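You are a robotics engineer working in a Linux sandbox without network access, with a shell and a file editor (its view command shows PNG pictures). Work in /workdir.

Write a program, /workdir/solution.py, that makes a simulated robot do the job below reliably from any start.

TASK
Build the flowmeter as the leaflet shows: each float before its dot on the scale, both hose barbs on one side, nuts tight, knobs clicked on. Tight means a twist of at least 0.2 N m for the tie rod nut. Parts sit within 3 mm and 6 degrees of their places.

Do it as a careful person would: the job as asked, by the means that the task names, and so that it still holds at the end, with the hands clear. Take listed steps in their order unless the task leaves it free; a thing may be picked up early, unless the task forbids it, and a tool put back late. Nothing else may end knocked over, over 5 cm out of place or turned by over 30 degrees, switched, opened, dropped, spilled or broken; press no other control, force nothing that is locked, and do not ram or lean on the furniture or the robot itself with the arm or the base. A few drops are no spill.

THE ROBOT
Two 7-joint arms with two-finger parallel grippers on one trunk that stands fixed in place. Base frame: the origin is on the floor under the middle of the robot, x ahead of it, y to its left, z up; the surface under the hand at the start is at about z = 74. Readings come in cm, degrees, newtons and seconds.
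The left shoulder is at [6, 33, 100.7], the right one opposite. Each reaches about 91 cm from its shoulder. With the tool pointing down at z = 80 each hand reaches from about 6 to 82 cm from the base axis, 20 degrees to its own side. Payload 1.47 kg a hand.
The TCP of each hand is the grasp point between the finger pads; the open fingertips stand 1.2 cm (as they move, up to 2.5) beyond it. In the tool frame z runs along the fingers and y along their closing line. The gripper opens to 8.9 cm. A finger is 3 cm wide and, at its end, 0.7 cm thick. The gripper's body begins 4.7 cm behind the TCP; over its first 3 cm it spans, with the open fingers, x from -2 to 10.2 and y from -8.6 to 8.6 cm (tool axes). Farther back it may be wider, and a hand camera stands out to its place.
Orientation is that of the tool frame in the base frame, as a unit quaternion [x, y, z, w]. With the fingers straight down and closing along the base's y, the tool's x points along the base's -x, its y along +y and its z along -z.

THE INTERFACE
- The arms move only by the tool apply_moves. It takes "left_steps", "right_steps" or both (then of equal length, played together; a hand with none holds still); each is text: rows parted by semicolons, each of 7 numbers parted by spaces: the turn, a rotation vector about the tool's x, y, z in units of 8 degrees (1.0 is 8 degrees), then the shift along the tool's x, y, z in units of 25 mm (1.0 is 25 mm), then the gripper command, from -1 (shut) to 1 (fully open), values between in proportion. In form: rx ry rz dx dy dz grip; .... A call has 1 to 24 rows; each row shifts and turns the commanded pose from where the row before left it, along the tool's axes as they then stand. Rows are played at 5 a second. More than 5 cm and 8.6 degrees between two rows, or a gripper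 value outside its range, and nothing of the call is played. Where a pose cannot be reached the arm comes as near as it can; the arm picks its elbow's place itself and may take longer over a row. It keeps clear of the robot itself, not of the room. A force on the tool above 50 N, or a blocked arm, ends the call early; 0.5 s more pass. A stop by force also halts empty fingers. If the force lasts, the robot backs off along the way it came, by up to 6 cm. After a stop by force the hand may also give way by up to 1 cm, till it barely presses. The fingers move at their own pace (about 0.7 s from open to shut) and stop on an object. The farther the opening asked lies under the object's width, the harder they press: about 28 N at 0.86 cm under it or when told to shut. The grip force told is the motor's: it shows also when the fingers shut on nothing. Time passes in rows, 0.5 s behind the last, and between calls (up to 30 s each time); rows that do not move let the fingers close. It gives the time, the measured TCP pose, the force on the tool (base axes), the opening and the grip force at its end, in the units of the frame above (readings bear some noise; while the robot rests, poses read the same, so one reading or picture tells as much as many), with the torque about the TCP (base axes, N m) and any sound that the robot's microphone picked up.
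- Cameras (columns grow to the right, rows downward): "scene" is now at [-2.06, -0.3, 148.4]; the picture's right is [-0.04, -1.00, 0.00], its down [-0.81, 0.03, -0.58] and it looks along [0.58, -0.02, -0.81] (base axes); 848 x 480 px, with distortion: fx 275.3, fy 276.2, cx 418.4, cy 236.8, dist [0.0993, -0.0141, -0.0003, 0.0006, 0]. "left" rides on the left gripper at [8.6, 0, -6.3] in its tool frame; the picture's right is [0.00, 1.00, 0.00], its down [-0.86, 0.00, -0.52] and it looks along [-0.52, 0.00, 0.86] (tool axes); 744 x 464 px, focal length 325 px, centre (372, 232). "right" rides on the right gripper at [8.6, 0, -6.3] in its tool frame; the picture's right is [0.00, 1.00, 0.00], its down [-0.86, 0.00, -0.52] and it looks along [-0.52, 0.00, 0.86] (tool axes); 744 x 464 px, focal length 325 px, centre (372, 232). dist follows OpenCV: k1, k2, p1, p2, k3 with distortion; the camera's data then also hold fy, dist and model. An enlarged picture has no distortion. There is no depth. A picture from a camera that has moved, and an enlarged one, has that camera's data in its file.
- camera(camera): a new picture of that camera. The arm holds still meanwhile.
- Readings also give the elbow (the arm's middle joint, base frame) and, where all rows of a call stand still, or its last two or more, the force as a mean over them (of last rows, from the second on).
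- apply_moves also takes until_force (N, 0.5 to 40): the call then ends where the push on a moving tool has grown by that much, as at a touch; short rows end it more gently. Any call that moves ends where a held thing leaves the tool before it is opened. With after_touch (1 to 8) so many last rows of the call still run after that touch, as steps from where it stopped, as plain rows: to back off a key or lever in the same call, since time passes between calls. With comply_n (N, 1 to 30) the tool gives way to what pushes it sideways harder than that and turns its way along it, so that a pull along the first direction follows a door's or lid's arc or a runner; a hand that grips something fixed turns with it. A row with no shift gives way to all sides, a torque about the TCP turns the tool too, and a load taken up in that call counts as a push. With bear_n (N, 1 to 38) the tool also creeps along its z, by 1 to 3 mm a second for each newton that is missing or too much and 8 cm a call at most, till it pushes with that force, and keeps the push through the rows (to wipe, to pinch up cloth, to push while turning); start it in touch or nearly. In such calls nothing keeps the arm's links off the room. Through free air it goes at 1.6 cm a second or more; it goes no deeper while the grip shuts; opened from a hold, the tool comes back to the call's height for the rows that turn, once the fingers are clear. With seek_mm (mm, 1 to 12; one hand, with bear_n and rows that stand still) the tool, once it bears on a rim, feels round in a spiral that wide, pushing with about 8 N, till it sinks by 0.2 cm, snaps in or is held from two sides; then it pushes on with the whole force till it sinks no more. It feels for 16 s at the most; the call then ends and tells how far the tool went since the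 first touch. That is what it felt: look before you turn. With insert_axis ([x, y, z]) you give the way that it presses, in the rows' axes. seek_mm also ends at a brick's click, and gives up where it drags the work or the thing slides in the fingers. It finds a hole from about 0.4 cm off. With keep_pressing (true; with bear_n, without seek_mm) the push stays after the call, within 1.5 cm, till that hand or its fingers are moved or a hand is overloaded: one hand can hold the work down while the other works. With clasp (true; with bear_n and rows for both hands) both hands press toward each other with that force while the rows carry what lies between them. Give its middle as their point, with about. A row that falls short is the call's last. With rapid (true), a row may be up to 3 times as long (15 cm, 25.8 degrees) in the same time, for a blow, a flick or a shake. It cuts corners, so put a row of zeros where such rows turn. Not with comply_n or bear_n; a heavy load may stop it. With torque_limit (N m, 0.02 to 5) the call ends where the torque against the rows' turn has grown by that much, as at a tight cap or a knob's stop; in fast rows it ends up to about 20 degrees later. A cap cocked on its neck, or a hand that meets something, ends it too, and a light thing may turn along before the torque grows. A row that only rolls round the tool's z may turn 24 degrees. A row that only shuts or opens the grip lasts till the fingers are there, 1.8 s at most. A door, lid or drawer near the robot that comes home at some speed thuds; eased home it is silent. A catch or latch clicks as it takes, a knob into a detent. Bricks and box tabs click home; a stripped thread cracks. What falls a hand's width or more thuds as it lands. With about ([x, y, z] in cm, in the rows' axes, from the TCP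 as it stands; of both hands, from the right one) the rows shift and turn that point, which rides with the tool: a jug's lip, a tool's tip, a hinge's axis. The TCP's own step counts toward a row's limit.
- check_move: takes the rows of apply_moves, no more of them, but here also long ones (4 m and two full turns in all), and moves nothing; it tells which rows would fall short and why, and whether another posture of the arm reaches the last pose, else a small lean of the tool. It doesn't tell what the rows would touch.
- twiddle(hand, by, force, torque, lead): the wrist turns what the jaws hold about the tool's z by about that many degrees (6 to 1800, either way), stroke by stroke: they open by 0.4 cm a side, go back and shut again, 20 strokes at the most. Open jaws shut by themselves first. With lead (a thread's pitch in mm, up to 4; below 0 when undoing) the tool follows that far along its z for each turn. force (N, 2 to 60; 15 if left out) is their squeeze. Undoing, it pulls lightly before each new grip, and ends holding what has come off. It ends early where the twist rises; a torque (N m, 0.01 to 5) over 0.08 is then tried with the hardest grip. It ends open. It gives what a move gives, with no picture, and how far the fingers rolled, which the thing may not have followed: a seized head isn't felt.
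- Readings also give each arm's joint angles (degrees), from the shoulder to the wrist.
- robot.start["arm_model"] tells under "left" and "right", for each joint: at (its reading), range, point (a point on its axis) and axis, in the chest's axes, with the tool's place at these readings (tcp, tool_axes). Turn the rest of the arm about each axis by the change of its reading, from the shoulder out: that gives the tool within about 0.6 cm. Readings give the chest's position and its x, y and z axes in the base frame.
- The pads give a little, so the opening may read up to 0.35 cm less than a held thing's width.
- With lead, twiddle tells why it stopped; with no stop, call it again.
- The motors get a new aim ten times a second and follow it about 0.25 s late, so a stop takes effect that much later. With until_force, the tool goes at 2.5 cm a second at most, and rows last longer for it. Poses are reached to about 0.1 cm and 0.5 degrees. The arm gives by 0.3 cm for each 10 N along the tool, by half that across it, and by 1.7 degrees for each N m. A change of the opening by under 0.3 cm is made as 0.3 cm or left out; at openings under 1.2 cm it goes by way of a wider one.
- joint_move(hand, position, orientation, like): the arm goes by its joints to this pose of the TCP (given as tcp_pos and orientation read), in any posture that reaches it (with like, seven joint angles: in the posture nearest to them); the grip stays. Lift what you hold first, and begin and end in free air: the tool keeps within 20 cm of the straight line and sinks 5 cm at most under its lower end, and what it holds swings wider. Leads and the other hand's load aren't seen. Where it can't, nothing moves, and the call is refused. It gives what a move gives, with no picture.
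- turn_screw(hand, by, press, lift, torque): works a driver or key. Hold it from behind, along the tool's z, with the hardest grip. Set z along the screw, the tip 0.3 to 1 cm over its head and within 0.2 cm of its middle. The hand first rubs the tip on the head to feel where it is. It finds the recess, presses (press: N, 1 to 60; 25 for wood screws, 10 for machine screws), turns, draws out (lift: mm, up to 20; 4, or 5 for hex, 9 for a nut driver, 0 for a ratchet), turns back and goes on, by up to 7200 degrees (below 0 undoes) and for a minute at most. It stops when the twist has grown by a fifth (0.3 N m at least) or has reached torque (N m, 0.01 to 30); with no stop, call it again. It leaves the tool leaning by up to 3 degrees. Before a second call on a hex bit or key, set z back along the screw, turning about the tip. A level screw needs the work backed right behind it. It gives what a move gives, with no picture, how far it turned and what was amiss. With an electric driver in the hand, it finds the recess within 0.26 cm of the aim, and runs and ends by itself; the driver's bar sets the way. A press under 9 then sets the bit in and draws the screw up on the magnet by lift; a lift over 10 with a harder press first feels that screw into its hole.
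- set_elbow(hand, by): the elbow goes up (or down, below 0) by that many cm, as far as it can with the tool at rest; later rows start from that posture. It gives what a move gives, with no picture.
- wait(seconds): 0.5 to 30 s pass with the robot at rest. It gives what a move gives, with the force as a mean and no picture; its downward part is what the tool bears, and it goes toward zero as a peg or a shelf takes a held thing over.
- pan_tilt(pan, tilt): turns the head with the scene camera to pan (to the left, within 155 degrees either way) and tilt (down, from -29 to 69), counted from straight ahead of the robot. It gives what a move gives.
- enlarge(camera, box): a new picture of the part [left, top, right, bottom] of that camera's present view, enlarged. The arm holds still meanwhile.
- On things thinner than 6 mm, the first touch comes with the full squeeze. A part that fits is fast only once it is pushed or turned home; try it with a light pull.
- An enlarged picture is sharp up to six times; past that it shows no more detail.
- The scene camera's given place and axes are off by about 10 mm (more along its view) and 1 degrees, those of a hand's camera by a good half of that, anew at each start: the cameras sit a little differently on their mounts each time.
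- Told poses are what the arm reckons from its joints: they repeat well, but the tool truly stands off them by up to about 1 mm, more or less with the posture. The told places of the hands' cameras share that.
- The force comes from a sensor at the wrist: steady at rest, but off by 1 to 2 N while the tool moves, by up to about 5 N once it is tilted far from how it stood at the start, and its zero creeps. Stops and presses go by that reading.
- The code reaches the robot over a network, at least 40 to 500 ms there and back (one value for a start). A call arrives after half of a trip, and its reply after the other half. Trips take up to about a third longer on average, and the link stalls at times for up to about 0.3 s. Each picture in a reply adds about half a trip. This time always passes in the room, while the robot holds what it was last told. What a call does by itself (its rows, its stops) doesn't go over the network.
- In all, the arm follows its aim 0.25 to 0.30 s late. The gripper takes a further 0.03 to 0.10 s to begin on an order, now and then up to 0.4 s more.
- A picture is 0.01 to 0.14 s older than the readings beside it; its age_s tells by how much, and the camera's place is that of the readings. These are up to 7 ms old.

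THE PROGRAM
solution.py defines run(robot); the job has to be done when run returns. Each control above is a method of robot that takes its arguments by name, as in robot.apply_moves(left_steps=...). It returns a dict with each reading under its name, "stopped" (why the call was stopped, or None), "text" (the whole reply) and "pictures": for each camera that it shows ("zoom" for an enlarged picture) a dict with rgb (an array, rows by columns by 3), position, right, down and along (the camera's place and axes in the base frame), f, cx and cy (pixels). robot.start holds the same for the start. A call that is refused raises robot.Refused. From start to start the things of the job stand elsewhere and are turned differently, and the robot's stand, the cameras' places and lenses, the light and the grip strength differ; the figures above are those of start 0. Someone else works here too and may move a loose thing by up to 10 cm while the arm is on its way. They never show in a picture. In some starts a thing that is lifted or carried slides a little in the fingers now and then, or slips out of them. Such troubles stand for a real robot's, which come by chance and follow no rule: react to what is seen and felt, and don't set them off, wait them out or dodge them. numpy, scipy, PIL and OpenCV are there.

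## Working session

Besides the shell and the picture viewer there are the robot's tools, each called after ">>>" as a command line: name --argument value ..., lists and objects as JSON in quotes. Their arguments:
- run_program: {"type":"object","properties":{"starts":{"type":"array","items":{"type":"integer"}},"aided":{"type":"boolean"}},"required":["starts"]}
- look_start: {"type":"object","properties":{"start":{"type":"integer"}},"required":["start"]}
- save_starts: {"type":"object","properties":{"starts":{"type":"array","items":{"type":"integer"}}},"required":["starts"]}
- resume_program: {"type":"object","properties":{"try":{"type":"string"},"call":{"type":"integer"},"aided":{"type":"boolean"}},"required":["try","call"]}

Start 0 reads:
time_s: 0.0
left_tcp_pos: [37.1, 12.51, 107.2]
left_orientation: [-0.001, 1.0, 0.0, 0.0]
left_force: [0.0, 0.0, 0.0]
left_moment: [0.0, 0.0, 0.0]
left_width: 8.87
left_gripper_force: 0.1
left_joint angles: [61.0, -22.6, -22.3, 120.1, -8.5, 81.1, -138.4]
left_elbow: [4.4, 39.9, 129.6]
right_tcp_pos: [43.33, -16.34, 105.61]
right_orientation: [0.0, 1.0, 0.0, 0.001]
right_force: [0.0, 0.0, 0.0]
right_moment: [0.0, 0.0, 0.0]
right_width: 8.87
right_gripper_force: 0.1
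right_joint angles: [85.2, -23.9, -50.5, 116.0, -18.6, 80.2, -139.5]
right_elbow: [9.3, -42.1, 128.77]
chest position: [0.02, 0.0, 100.7]
chest axes: [[1.0, 0.0004, 0.0], [-0.0004, 1.0, 0.0], [0.0, 0.0, 1.0]]
head pan, tilt: [-2.1, 54.4]
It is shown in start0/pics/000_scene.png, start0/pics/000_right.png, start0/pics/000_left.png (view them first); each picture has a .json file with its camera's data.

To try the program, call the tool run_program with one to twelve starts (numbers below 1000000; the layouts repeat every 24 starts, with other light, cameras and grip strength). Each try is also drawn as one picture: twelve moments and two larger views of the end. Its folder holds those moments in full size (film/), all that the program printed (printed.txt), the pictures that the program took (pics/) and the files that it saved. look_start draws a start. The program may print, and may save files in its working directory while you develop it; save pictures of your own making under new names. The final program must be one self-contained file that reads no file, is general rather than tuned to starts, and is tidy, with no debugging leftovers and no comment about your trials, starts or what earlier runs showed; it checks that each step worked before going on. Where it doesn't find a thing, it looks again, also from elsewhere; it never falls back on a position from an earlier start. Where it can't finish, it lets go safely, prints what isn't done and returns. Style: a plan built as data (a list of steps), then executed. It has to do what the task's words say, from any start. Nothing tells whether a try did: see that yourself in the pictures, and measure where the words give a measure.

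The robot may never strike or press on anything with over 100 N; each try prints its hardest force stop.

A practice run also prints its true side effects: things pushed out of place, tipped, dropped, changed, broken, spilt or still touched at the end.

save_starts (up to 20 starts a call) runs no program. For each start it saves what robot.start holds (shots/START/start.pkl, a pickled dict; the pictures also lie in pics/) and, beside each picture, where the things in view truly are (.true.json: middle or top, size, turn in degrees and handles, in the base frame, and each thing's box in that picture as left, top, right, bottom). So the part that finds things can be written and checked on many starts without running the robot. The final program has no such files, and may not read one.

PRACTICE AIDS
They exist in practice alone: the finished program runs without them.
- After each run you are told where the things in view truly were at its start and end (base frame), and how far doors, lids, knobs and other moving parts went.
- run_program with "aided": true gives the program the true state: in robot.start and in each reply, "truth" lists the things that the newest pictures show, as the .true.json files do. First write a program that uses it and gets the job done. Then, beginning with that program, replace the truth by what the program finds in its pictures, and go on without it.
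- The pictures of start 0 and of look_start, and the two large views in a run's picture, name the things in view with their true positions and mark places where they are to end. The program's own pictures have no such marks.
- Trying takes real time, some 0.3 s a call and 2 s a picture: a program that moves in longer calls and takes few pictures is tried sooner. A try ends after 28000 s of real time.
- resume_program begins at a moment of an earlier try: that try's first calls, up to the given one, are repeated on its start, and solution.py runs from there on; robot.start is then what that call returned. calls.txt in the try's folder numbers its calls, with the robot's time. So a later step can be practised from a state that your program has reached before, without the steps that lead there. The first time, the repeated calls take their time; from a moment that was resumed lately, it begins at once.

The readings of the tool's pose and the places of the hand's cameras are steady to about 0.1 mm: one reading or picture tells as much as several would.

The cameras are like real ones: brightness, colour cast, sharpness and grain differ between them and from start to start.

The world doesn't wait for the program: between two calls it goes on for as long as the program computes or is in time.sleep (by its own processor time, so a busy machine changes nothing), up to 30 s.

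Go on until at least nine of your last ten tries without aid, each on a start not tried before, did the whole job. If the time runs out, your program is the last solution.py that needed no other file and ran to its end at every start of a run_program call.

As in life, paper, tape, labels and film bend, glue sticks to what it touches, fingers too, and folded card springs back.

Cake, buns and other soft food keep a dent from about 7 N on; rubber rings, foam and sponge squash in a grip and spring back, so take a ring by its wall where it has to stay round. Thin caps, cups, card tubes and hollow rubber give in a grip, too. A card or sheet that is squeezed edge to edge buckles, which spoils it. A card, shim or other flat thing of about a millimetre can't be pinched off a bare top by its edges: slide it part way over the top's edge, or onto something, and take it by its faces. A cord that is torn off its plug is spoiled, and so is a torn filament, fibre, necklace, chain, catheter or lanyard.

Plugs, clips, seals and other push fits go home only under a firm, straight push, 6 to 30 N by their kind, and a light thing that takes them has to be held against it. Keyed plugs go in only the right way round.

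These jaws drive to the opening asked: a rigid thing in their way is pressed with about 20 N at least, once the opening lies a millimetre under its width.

```bash
cd /workdir; ls -laR . | head -50; cat start0/pics/*.json; nproc; free -g; python3 -c "import sys; print(sys.version)"; pip list 2>/dev/null
```

```text
.:
total 16
drwxr-xr-x  4 agent agent 4096 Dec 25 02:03 .
drwxr-xr-x 22 root  root  4096 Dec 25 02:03 ..
drwxr-xr-x  2 agent agent 4096 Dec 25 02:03 pics
drwxr-xr-x  3 agent agent 4096 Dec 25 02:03 start0

./pics:
total 8
drwxr-xr-x 2 agent agent 4096 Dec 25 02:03 .
drwxr-xr-x 4 agent agent 4096 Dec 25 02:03 ..

./start0:
total 12
drwxr-xr-x 3 agent agent 4096 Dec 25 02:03 .
drwxr-xr-x 4 agent agent 4096 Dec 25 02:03 ..
drwxr-xr-x 2 agent agent 4096 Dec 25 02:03 pics

./start0/pics:
total 1424
drwxr-xr-x 2 agent agent   4096 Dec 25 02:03 .
drwxr-xr-x 3 agent agent   4096 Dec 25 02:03 ..
-rw-r--r-- 1 agent agent    195 Jan  1  1970 000_left.json
-rw-r--r-- 1 agent agent 434218 Jan  1  1970 000_left.png
-rw-r--r-- 1 agent agent    194 Jan  1  1970 000_right.json
-rw-r--r-- 1 agent agent 461070 Jan  1  1970 000_right.png
-rw-r--r-- 1 agent agent    273 Jan  1  1970 000_scene.json
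-rw-r--r-- 1 agent agent 532557 Jan  1  1970 000_scene.png
{"position": [28.54, 12.53, 113.47], "right": [-0.0004, 1.0, -0.0005], "down": [0.8562, 0.0006, 0.5166], "along": [0.5166, -0.0002, -0.8562], "f": 325.4, "cx": 372.0, "cy": 232.0, "age_s": 0.112}{"position": [34.74, -16.3, 111.94], "right": [0.0001, 1.0, -0.0014], "down": [0.8556, 0.0006, 0.5177], "along": [0.5177, -0.0012, -0.8556], "f": 325.4, "cx": 372.0, "cy": 232.0, "age_s": 0.111}{"position": [-2.06, -0.3, 148.4], "right": [-0.0361, -0.9993, 0.0], "down": [-0.8131, 0.0293, -0.5814], "along": [0.5811, -0.021, -0.8136], "f": 275.3, "cx": 418.4, "cy": 236.8, "fy": 276.2, "dist": [0.0993, -0.0141, -0.0003, 0.0006, 0], "model": "radial", "age_s": 0.103}2
               total        used        free      shared  buff/cache   available
Mem:               3           0           3           0           0           3
Swap:              0           0           0
3.13.15 (main, Aug  5 2026, 12:25:43) [GCC 15.3.0]
```

View /workdir/start0/pics/000_scene.png

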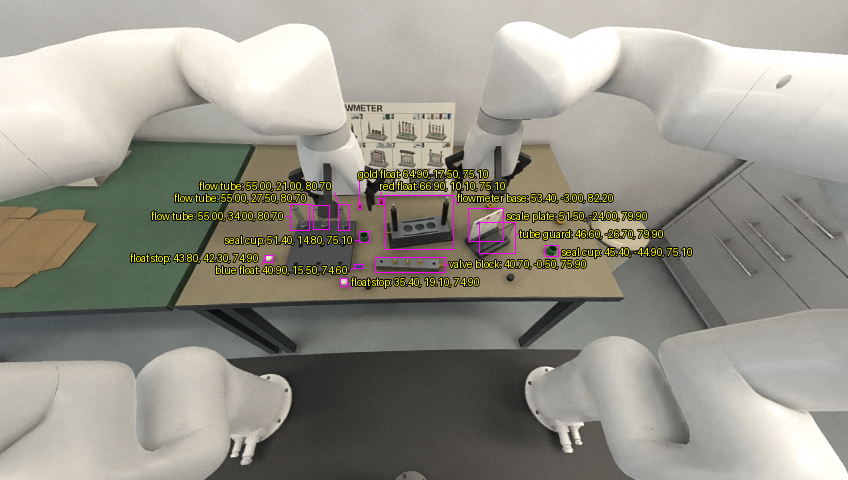

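View /workdir/start0/pics/000_right.png

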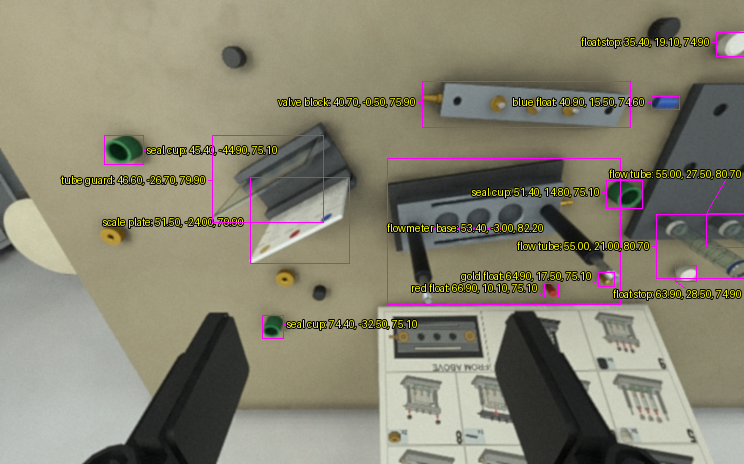

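View /workdir/start0/pics/000_left.png

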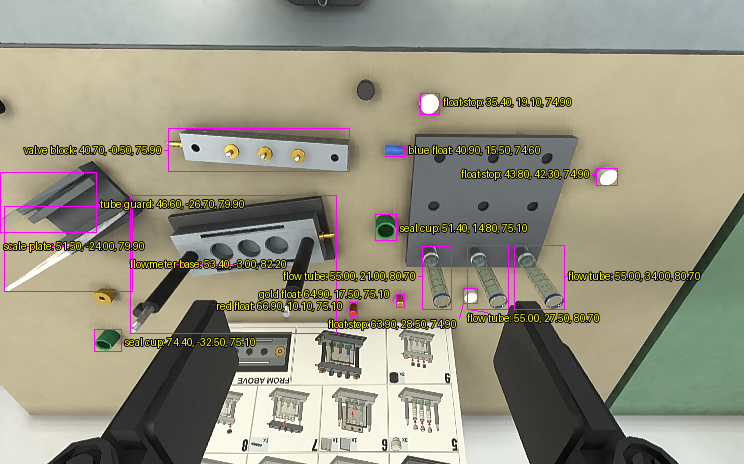

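>>> save_starts --starts '[0,1,2,3,4,5,6,7,8,9,10,11]'

```text
shots/0: start.pkl, pics/000_scene.true.json, pics/000_right.true.json, pics/000_left.true.json
shots/1: start.pkl, pics/000_scene.true.json, pics/000_right.true.json, pics/000_left.true.json
shots/2: start.pkl, pics/000_scene.true.json, pics/000_right.true.json, pics/000_left.true.json
shots/3: start.pkl, pics/000_scene.true.json, pics/000_right.true.json, pics/000_left.true.json
shots/4: start.pkl, pics/000_scene.true.json, pics/000_right.true.json, pics/000_left.true.json
shots/5: start.pkl, pics/000_scene.true.json, pics/000_right.true.json, pics/000_left.true.json
shots/6: start.pkl, pics/000_scene.true.json, pics/000_right.true.json, pics/000_left.true.json
shots/7: start.pkl, pics/000_scene.true.json, pics/000_right.true.json, pics/000_left.true.json
shots/8: start.pkl, pics/000_scene.true.json, pics/000_right.true.json, pics/000_left.true.json
shots/9: start.pkl, pics/000_scene.true.json, pics/000_right.true.json, pics/000_left.true.json
shots/10: start.pkl, pics/000_scene.true.json, pics/000_right.true.json, pics/000_left.true.json
shots/11: start.pkl, pics/000_scene.true.json, pics/000_right.true.json, pics/000_left.true.json
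```

```bash
cd /workdir; ls -R shots | head -40; cat shots/0/pics/*true.json | head -150; python3 -c "
import numpy, scipy, cv2, PIL; print(numpy.__version__, scipy.__version__, cv2.__version__, PIL.__version__)"
```

```text
shots:
0
1
10
11
2
3
4
5
6
7
8
9

shots/0:
pics
start.pkl

shots/0/pics:
000_left.json
000_left.png
000_left.true.json
000_right.json
000_right.png
000_right.true.json
000_scene.json
000_scene.png
000_scene.true.json

shots/1:
pics
start.pkl

shots/1/pics:
000_left.json
000_left.png
000_left.true.json
000_right.json
000_right.png
000_right.true.json
{"time_s": 0.0, "things": [{"name": "flowmeter base", "centre": [53.4, -3.0, 82.2], "size": [22.0, 10.0, 16.5], "yaw": 98.0, "tilt": 0, "foot_top_z": [74.0, 90.5], "box": [130, 195, 336, 333]}, {"name": "seal cup", "centre": [51.4, 14.8, 75.1], "size": [2.8, 2.8, 2.3], "yaw": 8.0, "tilt": 0, "foot_top_z": [74.0, 76.3], "box": [375, 214, 396, 240]}, {"name": "flow tube", "centre": [55.0, 34.0, 80.7], "size": [2.0, 2.0, 10.5], "yaw": -90.0, "tilt": 0, "foot_top_z": [75.5, 86.0], "box": [514, 245, 564, 309]}, {"name": "blue float", "centre": [40.9, 15.5, 74.6], "size": [1.2, 1.2, 2.2], "yaw": 176.0, "tilt": 90, "foot_top_z": [73.8, 75.3], "box": [385, 145, 404, 156]}, {"name": "float stop", "centre": [43.8, 42.3, 74.9], "size": [2.0, 2.0, 1.8], "yaw": 173.0, "tilt": 0, "foot_top_z": [74.0, 75.8], "box": [596, 168, 617, 185]}, {"name": "seal cup", "centre": [45.4, -44.9, 75.1], "size": [2.8, 2.8, 2.3], "yaw": -74.0, "tilt": 0, "foot_top_z": [74.0, 76.3]}, {"name": "flow tube", "centre": [55.0, 27.5, 80.7], "size": [2.0, 2.0, 10.5], "yaw": -90.0, "tilt": 0, "foot_top_z": [75.5, 86.0], "box": [467, 245, 508, 309]}, {"name": "red float", "centre": [66.9, 10.1, 75.1], "size": [1.2, 1.2, 2.2], "yaw": 125.0, "tilt":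 0, "foot_top_z": [74.0, 76.2], "box": [349, 302, 357, 316]}, {"name": "float stop", "centre": [35.4, 19.1, 74.9], "size": [2.0, 2.0, 1.8], "yaw": -151.0, "tilt": 0, "foot_top_z": [74.0, 75.8], "box": [420, 93, 439, 114]}, {"name": "seal cup", "centre": [74.4, -32.5, 75.1], "size": [2.8, 2.8, 2.3], "yaw": -170.0, "tilt": 0, "foot_top_z": [74.0, 76.3], "box": [94, 329, 121, 351]}, {"name": "flow tube", "centre": [55.0, 21.0, 80.7], "size": [2.0, 2.0, 10.5], "yaw": -90.0, "tilt": 0, "foot_top_z": [75.5, 86.0], "box": [422, 246, 451, 309]}, {"name": "gold float", "centre": [64.9, 17.5, 75.1], "size": [1.2, 1.2, 2.2], "yaw": 0.0, "tilt": 0, "foot_top_z": [74.0, 76.2], "box": [396, 294, 404, 307]}, {"name": "float stop", "centre": [63.9, 28.5, 74.9], "size": [2.0, 2.0, 1.8], "yaw": -160.0, "tilt": 0, "foot_top_z": [74.0, 75.8], "box": [463, 288, 477, 303]}, {"name": "scale plate", "centre": [51.5, -24.0, 79.9], "size": [11.0, 0.4, 10.6], "yaw": -61.0, "tilt": 0, "foot_top_z": [74.6, 85.2], "box": [4, 206, 132, 291]}, {"name": "tube guard", "centre": [46.6, -26.7, 79.9], "size": [11.0, 0.4, 10.6], "yaw": -61.0, "tilt": 0, "foot_top_z": [74.6, 85.2], "box": [0, 172, 96, 232]}, {"name": "valve block", "centre": [40.7, -0.5, 75.9], "size": [21.0, 3.2, 3.8], "yaw": -94.0, "tilt": 0, "foot_top_z": [74.0, 77.8], "box": [168, 128, 349, 171]}]}{"time_s": 0.0, "things": [{"name": "flowmeter base", "centre": [53.4, -3.0, 82.2], "size": [22.0, 10.0, 16.5], "yaw": 98.0, "tilt": 0, "foot_top_z": [74.0, 90.5], "box": [387, 158, 620, 304]}, {"name": "seal cup", "centre": [51.4, 14.8, 75.1], "size": [2.8, 2.8, 2.3], "yaw": 8.0, "tilt": 0, "foot_top_z": [74.0, 76.3], "box": [606, 180, 642, 208]}, {"name": "flow tube", "centre": [55.0, 34.0, 80.7], "size": [2.0, 2.0, 10.5], "yaw": -90.0, "tilt":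 0, "foot_top_z": [75.5, 86.0]}, {"name": "blue float", "centre": [40.9, 15.5, 74.6], "size": [1.2, 1.2, 2.2], "yaw": 176.0, "tilt": 90, "foot_top_z": [73.8, 75.3], "box": [651, 96, 679, 109]}, {"name": "float stop", "centre": [43.8, 42.3, 74.9], "size": [2.0, 2.0, 1.8], "yaw": 173.0, "tilt": 0, "foot_top_z": [74.0, 75.8]}, {"name": "seal cup", "centre": [45.4, -44.9, 75.1], "size": [2.8, 2.8, 2.3], "yaw": -74.0, "tilt": 0, "foot_top_z": [74.0, 76.3], "box": [104, 135, 143, 164]}, {"name": "flow tube", "centre": [55.0, 27.5, 80.7], "size": [2.0, 2.0, 10.5], "yaw": -90.0, "tilt": 0, "foot_top_z": [75.5, 86.0], "box": [706, 213, 744, 247]}, {"name": "red float", "centre": [66.9, 10.1, 75.1], "size": [1.2, 1.2, 2.2], "yaw": 125.0, "tilt": 0, "foot_top_z": [74.0, 76.2], "box": [544, 283, 558, 297]}, {"name": "float stop", "centre": [35.4, 19.1, 74.9], "size": [2.0, 2.0, 1.8], "yaw": -151.0, "tilt": 0, "foot_top_z": [74.0, 75.8], "box": [716, 32, 744, 56]}, {"name": "seal cup", "centre": [74.4, -32.5, 75.1], "size": [2.8, 2.8, 2.3], "yaw": -170.0, "tilt": 0, "foot_top_z": [74.0, 76.3], "box": [262, 315, 283, 338]}, {"name": "flow tube", "centre": [55.0, 21.0, 80.7], "size": [2.0, 2.0, 10.5], "yaw": -90.0, "tilt": 0, "foot_top_z": [75.5, 86.0], "box": [656, 214, 744, 278]}, {"name": "gold float", "centre": [64.9, 17.5, 75.1], "size": [1.2, 1.2, 2.2], "yaw": 0.0, "tilt": 0, "foot_top_z": [74.0, 76.2], "box": [598, 272, 614, 286]}, {"name": "float stop", "centre": [63.9, 28.5, 74.9], "size": [2.0, 2.0, 1.8], "yaw": -160.0, "tilt": 0, "foot_top_z": [74.0, 75.8], "box": [675, 265, 696, 281]}, {"name": "scale plate", "centre": [51.5, -24.0, 79.9], "size": [11.0, 0.4, 10.6], "yaw": -61.0, "tilt": 0, "foot_top_z": [74.6, 85.2], "box": [250, 177, 349, 263]}, {"name": "tube guard", "centre":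 [46.6, -26.7, 79.9], "size": [11.0, 0.4, 10.6], "yaw": -61.0, "tilt": 0, "foot_top_z": [74.6, 85.2], "box": [212, 135, 323, 222]}, {"name": "valve block", "centre": [40.7, -0.5, 75.9], "size": [21.0, 3.2, 3.8], "yaw": -94.0, "tilt": 0, "foot_top_z": [74.0, 77.8], "box": [422, 81, 630, 127]}]}{"time_s": 0.0, "things": [{"name": "flowmeter base", "centre": [53.4, -3.0, 82.2], "size": [22.0, 10.0, 16.5], "yaw": 98.0, "tilt": 0, "foot_top_z": [74.0, 90.5], "box": [385, 195, 453, 249]}, {"name": "seal cup", "centre": [51.4, 14.8, 75.1], "size": [2.8, 2.8, 2.3], "yaw": 8.0, "tilt": 0, "foot_top_z": [74.0, 76.3], "box": [359, 231, 369, 242]}, {"name": "flow tube", "centre": [55.0, 34.0, 80.7], "size": [2.0, 2.0, 10.5], "yaw": -90.0, "tilt": 0, "foot_top_z": [75.5, 86.0], "box": [290, 204, 309, 230]}, {"name": "blue float", "centre": [40.9, 15.5, 74.6], "size": [1.2, 1.2, 2.2], "yaw": 176.0, "tilt": 90, "foot_top_z": [73.8, 75.3], "box": [354, 264, 363, 268]}, {"name": "float stop", "centre": [43.8, 42.3, 74.9], "size": [2.0, 2.0, 1.8], "yaw": 173.0, "tilt": 0, "foot_top_z": [74.0, 75.8], "box": [265, 255, 273, 262]}, {"name": "seal cup", "centre": [45.4, -44.9, 75.1], "size": [2.8, 2.8, 2.3], "yaw": -74.0, "tilt": 0, "foot_top_z": [74.0, 76.3], "box": [545, 245, 558, 256]}, {"name": "flow tube", "centre": [55.0, 27.5, 80.7], "size": [2.0, 2.0, 10.5], "yaw": -90.0, "tilt": 0, "foot_top_z": [75.5, 86.0], "box": [313, 205, 329, 229]}, {"name": "red float", "centre": [66.9, 10.1, 75.1], "size": [1.2, 1.2, 2.2], "yaw": 125.0, "tilt": 0, "foot_top_z": [74.0, 76.2], "box": [379, 198, 383, 204]}, {"name": "float stop", "centre": [35.4, 19.1, 74.9], "size": [2.0, 2.0, 1.8], "yaw": -151.0, "tilt": 0, "foot_top_z": [74.0, 75.8], "box": [340, 278, 347, 286]}, {"name": "seal cup", "centre":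 [74.4, -32.5, 75.1], "size": [2.8, 2.8, 2.3], "yaw": -170.0, "tilt": 0, "foot_top_z": [74.0, 76.3]}, {"name": "flow tube", "centre": [55.0, 21.0, 80.7], "size": [2.0, 2.0, 10.5], "yaw": -90.0, "tilt": 0, "foot_top_z": [75.5, 86.0], "box": [338, 204, 349, 230]}, {"name": "gold float", "centre": [64.9, 17.5, 75.1], "size": [1.2, 1.2, 2.2], "yaw": 0.0, "tilt": 0, "foot_top_z": [74.0, 76.2], "box": [358, 203, 361, 209]}, {"name": "float stop", "centre": [63.9, 28.5, 74.9], "size": [2.0, 2.0, 1.8], "yaw": -160.0, "tilt": 0, "foot_top_z": [74.0, 75.8]}, {"name": "scale plate", "centre": [51.5, -24.0, 79.9], "size": [11.0, 0.4, 10.6], "yaw": -61.0, "tilt": 0, "foot_top_z": [74.6, 85.2], "box": [468, 208, 503, 241]}, {"name": "tube guard", "centre": [46.6, -26.7, 79.9], "size": [11.0, 0.4, 10.6], "yaw": -61.0, "tilt": 0, "foot_top_z": [74.6, 85.2], "box": [479, 222, 515, 253]}, {"name": "valve block", "centre": [40.7, -0.5, 75.9], "size": [21.0, 3.2, 3.8], "yaw": -94.0, "tilt": 0, "foot_top_z": [74.0, 77.8], "box": [375, 257, 445, 272]}]}2.3.5 1.16.1 4.12.0 12.3.0
```

>>> save_starts --starts '[12,13,14,15,16,17,18,19,20,21,22,23]'

```text
shots/12: start.pkl, pics/000_scene.true.json, pics/000_right.true.json, pics/000_left.true.json
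shots/13: start.pkl, pics/000_scene.true.json, pics/000_right.true.json, pics/000_left.true.json
shots/14: start.pkl, pics/000_scene.true.json, pics/000_right.true.json, pics/000_left.true.json
shots/15: start.pkl, pics/000_scene.true.json, pics/000_right.true.json, pics/000_left.true.json
shots/16: start.pkl, pics/000_scene.true.json, pics/000_right.true.json, pics/000_left.true.json
shots/17: start.pkl, pics/000_scene.true.json, pics/000_right.true.json, pics/000_left.true.json
shots/18: start.pkl, pics/000_scene.true.json, pics/000_right.true.json, pics/000_left.true.json
shots/19: start.pkl, pics/000_scene.true.json, pics/000_right.true.json, pics/000_left.true.json
shots/20: start.pkl, pics/000_scene.true.json, pics/000_right.true.json, pics/000_left.true.json
shots/21: start.pkl, pics/000_scene.true.json, pics/000_right.true.json, pics/000_left.true.json
shots/22: start.pkl, pics/000_scene.true.json, pics/000_right.true.json, pics/000_left.true.json
shots/23: start.pkl, pics/000_scene.true.json, pics/000_right.true.json, pics/000_left.true.json
```

```bash
cd /workdir; python3 -c "
import pickle
s=pickle.load(open('shots/0/start.pkl','rb'))
for k,v in s.items():
    if k=='pictures':
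        for kk,vv in v.items(): print(kk,{a:(b if a!='rgb' else b.shape) for a,b in vv.items()})
    else: print(k,repr(v))
"
cat > solution.py <<'E'
import numpy as np
from PIL import Image
def run(robot):
    print(robot.start['text'])
    print([m for m in dir(robot) if not m.startswith('_')])
    r=robot.enlarge(camera='scene',box=[325,95,465,180])
    print(r['text'])
    print({a:(b if a!='rgb' else b.shape) for a,b in r['pictures']['zoom'].items()})
    r=robot.apply_moves(left_steps=';'.join(['0 0 0 1 1.5 0 1']*4),right_steps=';'.join(['0 0 0 1 -1.5 0 1']*4))
    print(r['text'])
    print(r.keys(), r['pictures'].keys())
    r=robot.enlarge(camera='scene',box=[325,95,465,180])
    r=robot.enlarge(camera='scene',box=[325,95,400,180])
    r=robot.enlarge(camera='scene',box=[240,140,600,320])
E
```

```text
stopped None
text 'time_s: 0.0\nleft_tcp_pos: [37.1, 12.51, 107.2]\nleft_orientation: [-0.001, 1.0, 0.0, 0.0]\nleft_force: [0.0, 0.0, 0.0]\nleft_moment: [0.0, 0.0, 0.0]\nleft_width: 8.87\nleft_gripper_force: 0.1\nleft_joint angles: [61.0, -22.6, -22.3, 120.1, -8.5, 81.1, -138.4]\nleft_elbow: [4.4, 39.9, 129.6]\nright_tcp_pos: [43.33, -16.34, 105.61]\nright_orientation: [0.0, 1.0, 0.0, 0.001]\nright_force: [0.0, 0.0, 0.0]\nright_moment: [0.0, 0.0, 0.0]\nright_width: 8.87\nright_gripper_force: 0.1\nright_joint angles: [85.2, -23.9, -50.5, 116.0, -18.6, 80.2, -139.5]\nright_elbow: [9.3, -42.1, 128.77]\nchest position: [0.02, 0.0, 100.7]\nchest axes: [[1.0, 0.0004, 0.0], [-0.0004, 1.0, 0.0], [0.0, 0.0, 1.0]]\nhead pan, tilt: [-2.1, 54.4]'
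time_s 0.0
left_tcp_pos [37.1, 12.51, 107.2]
left_orientation [-0.001, 1.0, 0.0, 0.0]
left_force [0.0, 0.0, 0.0]
left_moment [0.0, 0.0, 0.0]
left_width 8.87
left_gripper_force 0.1
left_joint angles [61.0, -22.6, -22.3, 120.1, -8.5, 81.1, -138.4]
left_elbow [4.4, 39.9, 129.6]
right_tcp_pos [43.33, -16.34, 105.61]
right_orientation [0.0, 1.0, 0.0, 0.001]
right_force [0.0, 0.0, 0.0]
right_moment [0.0, 0.0, 0.0]
right_width 8.87
right_gripper_force 0.1
right_joint angles [85.2, -23.9, -50.5, 116.0, -18.6, 80.2, -139.5]
right_elbow [9.3, -42.1, 128.77]
chest position [0.02, 0.0, 100.7]
chest axes [[1.0, 0.0004, 0.0], [-0.0004, 1.0, 0.0], [0.0, 0.0, 1.0]]
head pan, tilt [-2.1, 54.4]
scene {'position': array([ -2.06,  -0.3 , 148.4 ]), 'right': array([-0.0361, -0.9993,  0.    ]), 'down': array([-0.8131,  0.0293, -0.5814]), 'along': array([ 0.5811, -0.021 , -0.8136]), 'f': 275.3, 'cx': 418.4, 'cy': 236.8, 'fy': 276.2, 'dist': array([ 0.0993, -0.0141, -0.0003,  0.0006,  0.    ]), 'model': 'radial', 'age_s': 0.103, 'rgb': (480, 848, 3)}
right {'position': array([ 34.74, -16.3 , 111.94]), 'right': array([ 1.0e-04,  1.0e+00, -1.4e-03]), 'down': array([8.556e-01, 6.000e-04, 5.177e-01]), 'along': array([ 0.5177, -0.0012, -0.8556]), 'f': 325.4, 'cx': 372.0, 'cy': 232.0, 'age_s': 0.111, 'rgb': (464, 744, 3)}
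left {'position': array([ 28.54,  12.53, 113.47]), 'right': array([-4.e-04,  1.e+00, -5.e-04]), 'down': array([8.562e-01, 6.000e-04, 5.166e-01]), 'along': array([ 5.166e-01, -2.000e-04, -8.562e-01]), 'f': 325.4, 'cx': 372.0, 'cy': 232.0, 'age_s': 0.112, 'rgb': (464, 744, 3)}
arm_model {'left': {'at': [60.98, -22.63, -22.35, 120.1, -8.51, 81.11, -138.43], 'range': [[-175.0, 175.0], [-116.0, 118.0], [-175.0, 175.0], [-3.0, 181.0], [-175.0, 175.0], [-95.0, 178.0], [-175.0, 175.0]], 'point': [[6.0, 33.0, 0.0], [6.0, 33.0, 0.0], [0.53, 42.86, 27.05], [4.45, 39.91, 28.91], [31.43, 17.54, 31.17], [31.43, 17.54, 31.17], [37.12, 12.51, 21.47]], 'axis': [[0.0, 0.0, -1.0], [0.8745, 0.4851, 0.0], [0.1866, -0.3364, -0.923], [0.6386, 0.7556, -0.1463], [-0.7395, 0.655, 0.1551], [0.663, 0.7486, -0.0001], [0.0004, -0.0003, 1.0]], 'slides': [False, False, False, False, False, False, False], 'tcp': [37.11, 12.51, 6.49], 'tool_axes': [[-1.0, -0.0006, 0.0004], [-0.0006, 1.0, 0.0003], [-0.0004, 0.0003, -1.0]]}, 'right': {'at': [85.16, -23.91, -50.46, 116.03, -18.57, 80.21, -139.52], 'range': [[-175.0, 175.0], [-116.0, 118.0], [-175.0, 175.0], [-3.0, 181.0], [-175.0, 175.0], [-95.0, 178.0], [-175.0, 175.0]], 'point': [[6.0, -33.0, 0.0], [6.0, -33.0, 0.0], [5.0, -44.83, 26.79], [9.29, -42.13, 28.14], [37.51, -21.28, 29.58], [37.51, -21.28, 29.58], [43.3, -16.35, 19.88]], 'axis': [[0.0, 0.0, 1.0], [-0.9964, 0.0844, 0.0], [-0.0342, -0.4038, 0.9142], [-0.5748, 0.7563, 0.3125], [0.7496, 0.6398, -0.1695], [-0.6493, 0.7605, -0.0013], [0.0013, -0.0007, -1.0]], 'slides': [False, False, False, False, False, False, False], 'tcp': [43.32, -16.36, 4.9], 'tool_axes': [[-1.0, -0.0002, -0.0013], [-0.0002, 1.0, -0.0007], [0.0013, -0.0007, -1.0]]}}
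```

>>> run_program --starts '[0]' --aided true

```text
start 0: the program ran to its end; ended at 2 s after 5 calls; force stops 0; side effects: none; picture: runs/003_start0/film.png
truly, at the start (base frame, cm): flowmeter base middle [53.4, -3.0, 82.2], turned 98.0 degrees; seal cup middle [51.4, 14.8, 75.1], turned 8.0 degrees; flow tube middle [55.0, 34.0, 80.7], turned -90.0 degrees; blue float middle [40.9, 15.5, 74.6], turned 176.0 degrees; float stop middle [43.8, 42.3, 74.9], turned 173.0 degrees; seal cup middle [45.4, -44.9, 75.1], turned -74.0 degrees; flow tube middle [55.0, 27.5, 80.7], turned -90.0 degrees; red float middle [66.9, 10.1, 75.1], turned 125.0 degrees; float stop middle [35.4, 19.1, 74.9], turned -151.0 degrees; seal cup middle [74.4, -32.5, 75.1], turned -170.0 degrees; flow tube middle [55.0, 21.0, 80.7], turned -90.0 degrees; gold float middle [64.9, 17.5, 75.1], turned 0.0 degrees; float stop middle [63.9, 28.5, 74.9], turned -160.0 degrees; scale plate middle [51.5, -24.0, 79.9], turned -61.0 degrees; tube guard middle [46.6, -26.7, 79.9], turned -61.0 degrees; valve block middle [40.7, -0.5, 75.9], turned -94.0 degrees
truly, at the end (base frame, cm): flowmeter base middle [53.4, -3.0, 82.2], turned 98.0 degrees; seal cup middle [51.4, 14.8, 75.1], turned 8.0 degrees; flow tube middle [55.0, 34.0, 80.7], turned -90.0 degrees; blue float middle [40.9, 15.5, 74.6], turned 176.0 degrees; float stop middle [43.8, 42.3, 74.9], turned 173.0 degrees; seal cup middle [45.4, -44.9, 75.1], turned -74.0 degrees; flow tube middle [55.0, 27.5, 80.7], turned -90.0 degrees; red float middle [66.9, 10.1, 75.1], turned 125.0 degrees; float stop middle [35.4, 19.1, 74.9], turned -151.0 degrees; seal cup middle [74.4, -32.5, 75.1], turned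 -170.0 degrees; flow tube middle [55.0, 21.0, 80.7], turned -90.0 degrees; gold float middle [64.9, 17.5, 75.1], turned 0.0 degrees; float stop middle [63.9, 28.5, 74.9], turned -160.0 degrees; scale plate middle [51.5, -24.0, 79.9], turned -61.0 degrees; tube guard middle [46.6, -26.7, 79.9], turned -61.0 degrees; valve block middle [40.7, -0.5, 75.9], turned -94.0 degrees
time_s: 0.0
left_tcp_pos: [37.1, 12.51, 107.2]
left_orientation: [-0.001, 1.0, 0.0, 0.0]
left_force: [0.0, 0.0, 0.0]
left_moment: [0.0, 0.0, 0.0]
left_width: 8.87
left_gripper_force: 0.1
left_joint angles: [61.0, -22.6, -22.3, 120.1, -8.5, 81.1, -138.4]
left_elbow: [4.4, 39.9, 129.6]
right_tcp_pos: [43.33, -16.34, 105.61]
right_orientation: [0.0, 1.0, 0.0, 0.001]
right_force: [0.0, 0.0, 0.0]
right_moment: [0.0, 0.0, 0.0]
right_width: 8.87
right_gripper_force: 0.1
right_joint angles: [85.2, -23.9, -50.5, 116.0, -18.6, 80.2, -139.5]
right_elbow: [9.3, -42.1, 128.77]
chest position: [0.02, 0.0, 100.7]
chest axes: [[1.0, 0.0004, 0.0], [-0.0004, 1.0, 0.0], [0.0, 0.0, 1.0]]
head pan, tilt: [-2.1, 54.4]
['Refused', 'start']
5.87 times; it has an f, cx and cy of its own
{'position': array([ -2.06,  -0.3 , 148.4 ]), 'right': array([-0.0364, -0.9993,  0.    ]), 'down': array([-0.8131,  0.0296, -0.5814]), 'along': array([ 0.581 , -0.0212, -0.8136]), 'f': 1615.0, 'cx': 558.4, 'cy': 809.0, 'age_s': 0.106, 'rgb': (482, 848, 3)}
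time_s: 1.5
left_tcp_pos: [27.08, 27.49, 107.16]
left_orientation: [0.0, 1.0, -0.002, 0.001]
left_force: [0.0, -0.3, -0.2]
left_moment: [0.04, 0.0, 0.0]
left_width: 8.87
left_gripper_force: 0.1
left_joint angles: [51.1, -57.2, -19.7, 139.2, -16.5, 95.9, -141.6]
left_elbow: [-6.4, 51.21, 120.71]
right_tcp_pos: [33.25, -31.38, 105.57]
right_orientation: [0.0, 1.0, 0.002, 0.003]
right_force: [-0.3, 0.3, 0.0]
right_moment: [-0.06, -0.03, 0.0]
right_width: 8.87
right_gripper_force: 0.1
right_joint angles: [64.4, -57.5, -36.1, 135.0, -30.1, 95.5, -140.5]
right_elbow: [-0.9, -54.6, 120.0]
left joints allow a turn about the tool's z of: [120.0, -360.0]
right joints allow a turn about the tool's z of: [360.0, -90.0]
chest position: [0.02, -0.01, 100.7]
chest axes: [[1.0, 0.0, 0.0], [0.0, 1.0, 0.0001], [0.0, -0.0001, 1.0]]
head pan, tilt: [-2.1, 54.4]
dict_keys(['stopped', 'text', 'time_s', 'left_tcp_pos', 'left_orientation', 'left_force', 'left_moment', 'left_width', 'left_gripper_force', 'left_joint angles', 'left_elbow', 'right_tcp_pos', 'right_orientation', 'right_force', 'right_moment', 'right_width', 'right_gripper_force', 'right_joint angles', 'right_elbow', "left joints allow a turn about the tool's z of", "right joints allow a turn about the tool's z of", 'chest position', 'chest axes', 'head pan, tilt', 'truth', 'pictures']) dict_keys([])
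```

```bash
cd /workdir; ls -R runs/003_start0; cat runs/003_start0/calls.txt
```

```text
runs/003_start0:
calls.txt
film
film.png
pics
printed.txt
solution.py

runs/003_start0/film:
00_0s.png
01_0s.png
02_0s.png
03_0s.png
04_0s.png
05_0s.png
06_2s.png
07_2s.png
08_2s.png
09_2s.png
10_2s.png
11_2s.png

runs/003_start0/pics:
000_left.json
000_left.png
000_right.json
000_right.png
000_scene.json
000_scene.png
001_zoom.json
001_zoom.png
003_zoom.json
003_zoom.png
004_zoom.json
004_zoom.png
005_zoom.json
005_zoom.png
1 0.1 s enlarge
2 1.5 s apply_moves
3 1.6 s enlarge
4 1.7 s enlarge
5 1.9 s enlarge
```

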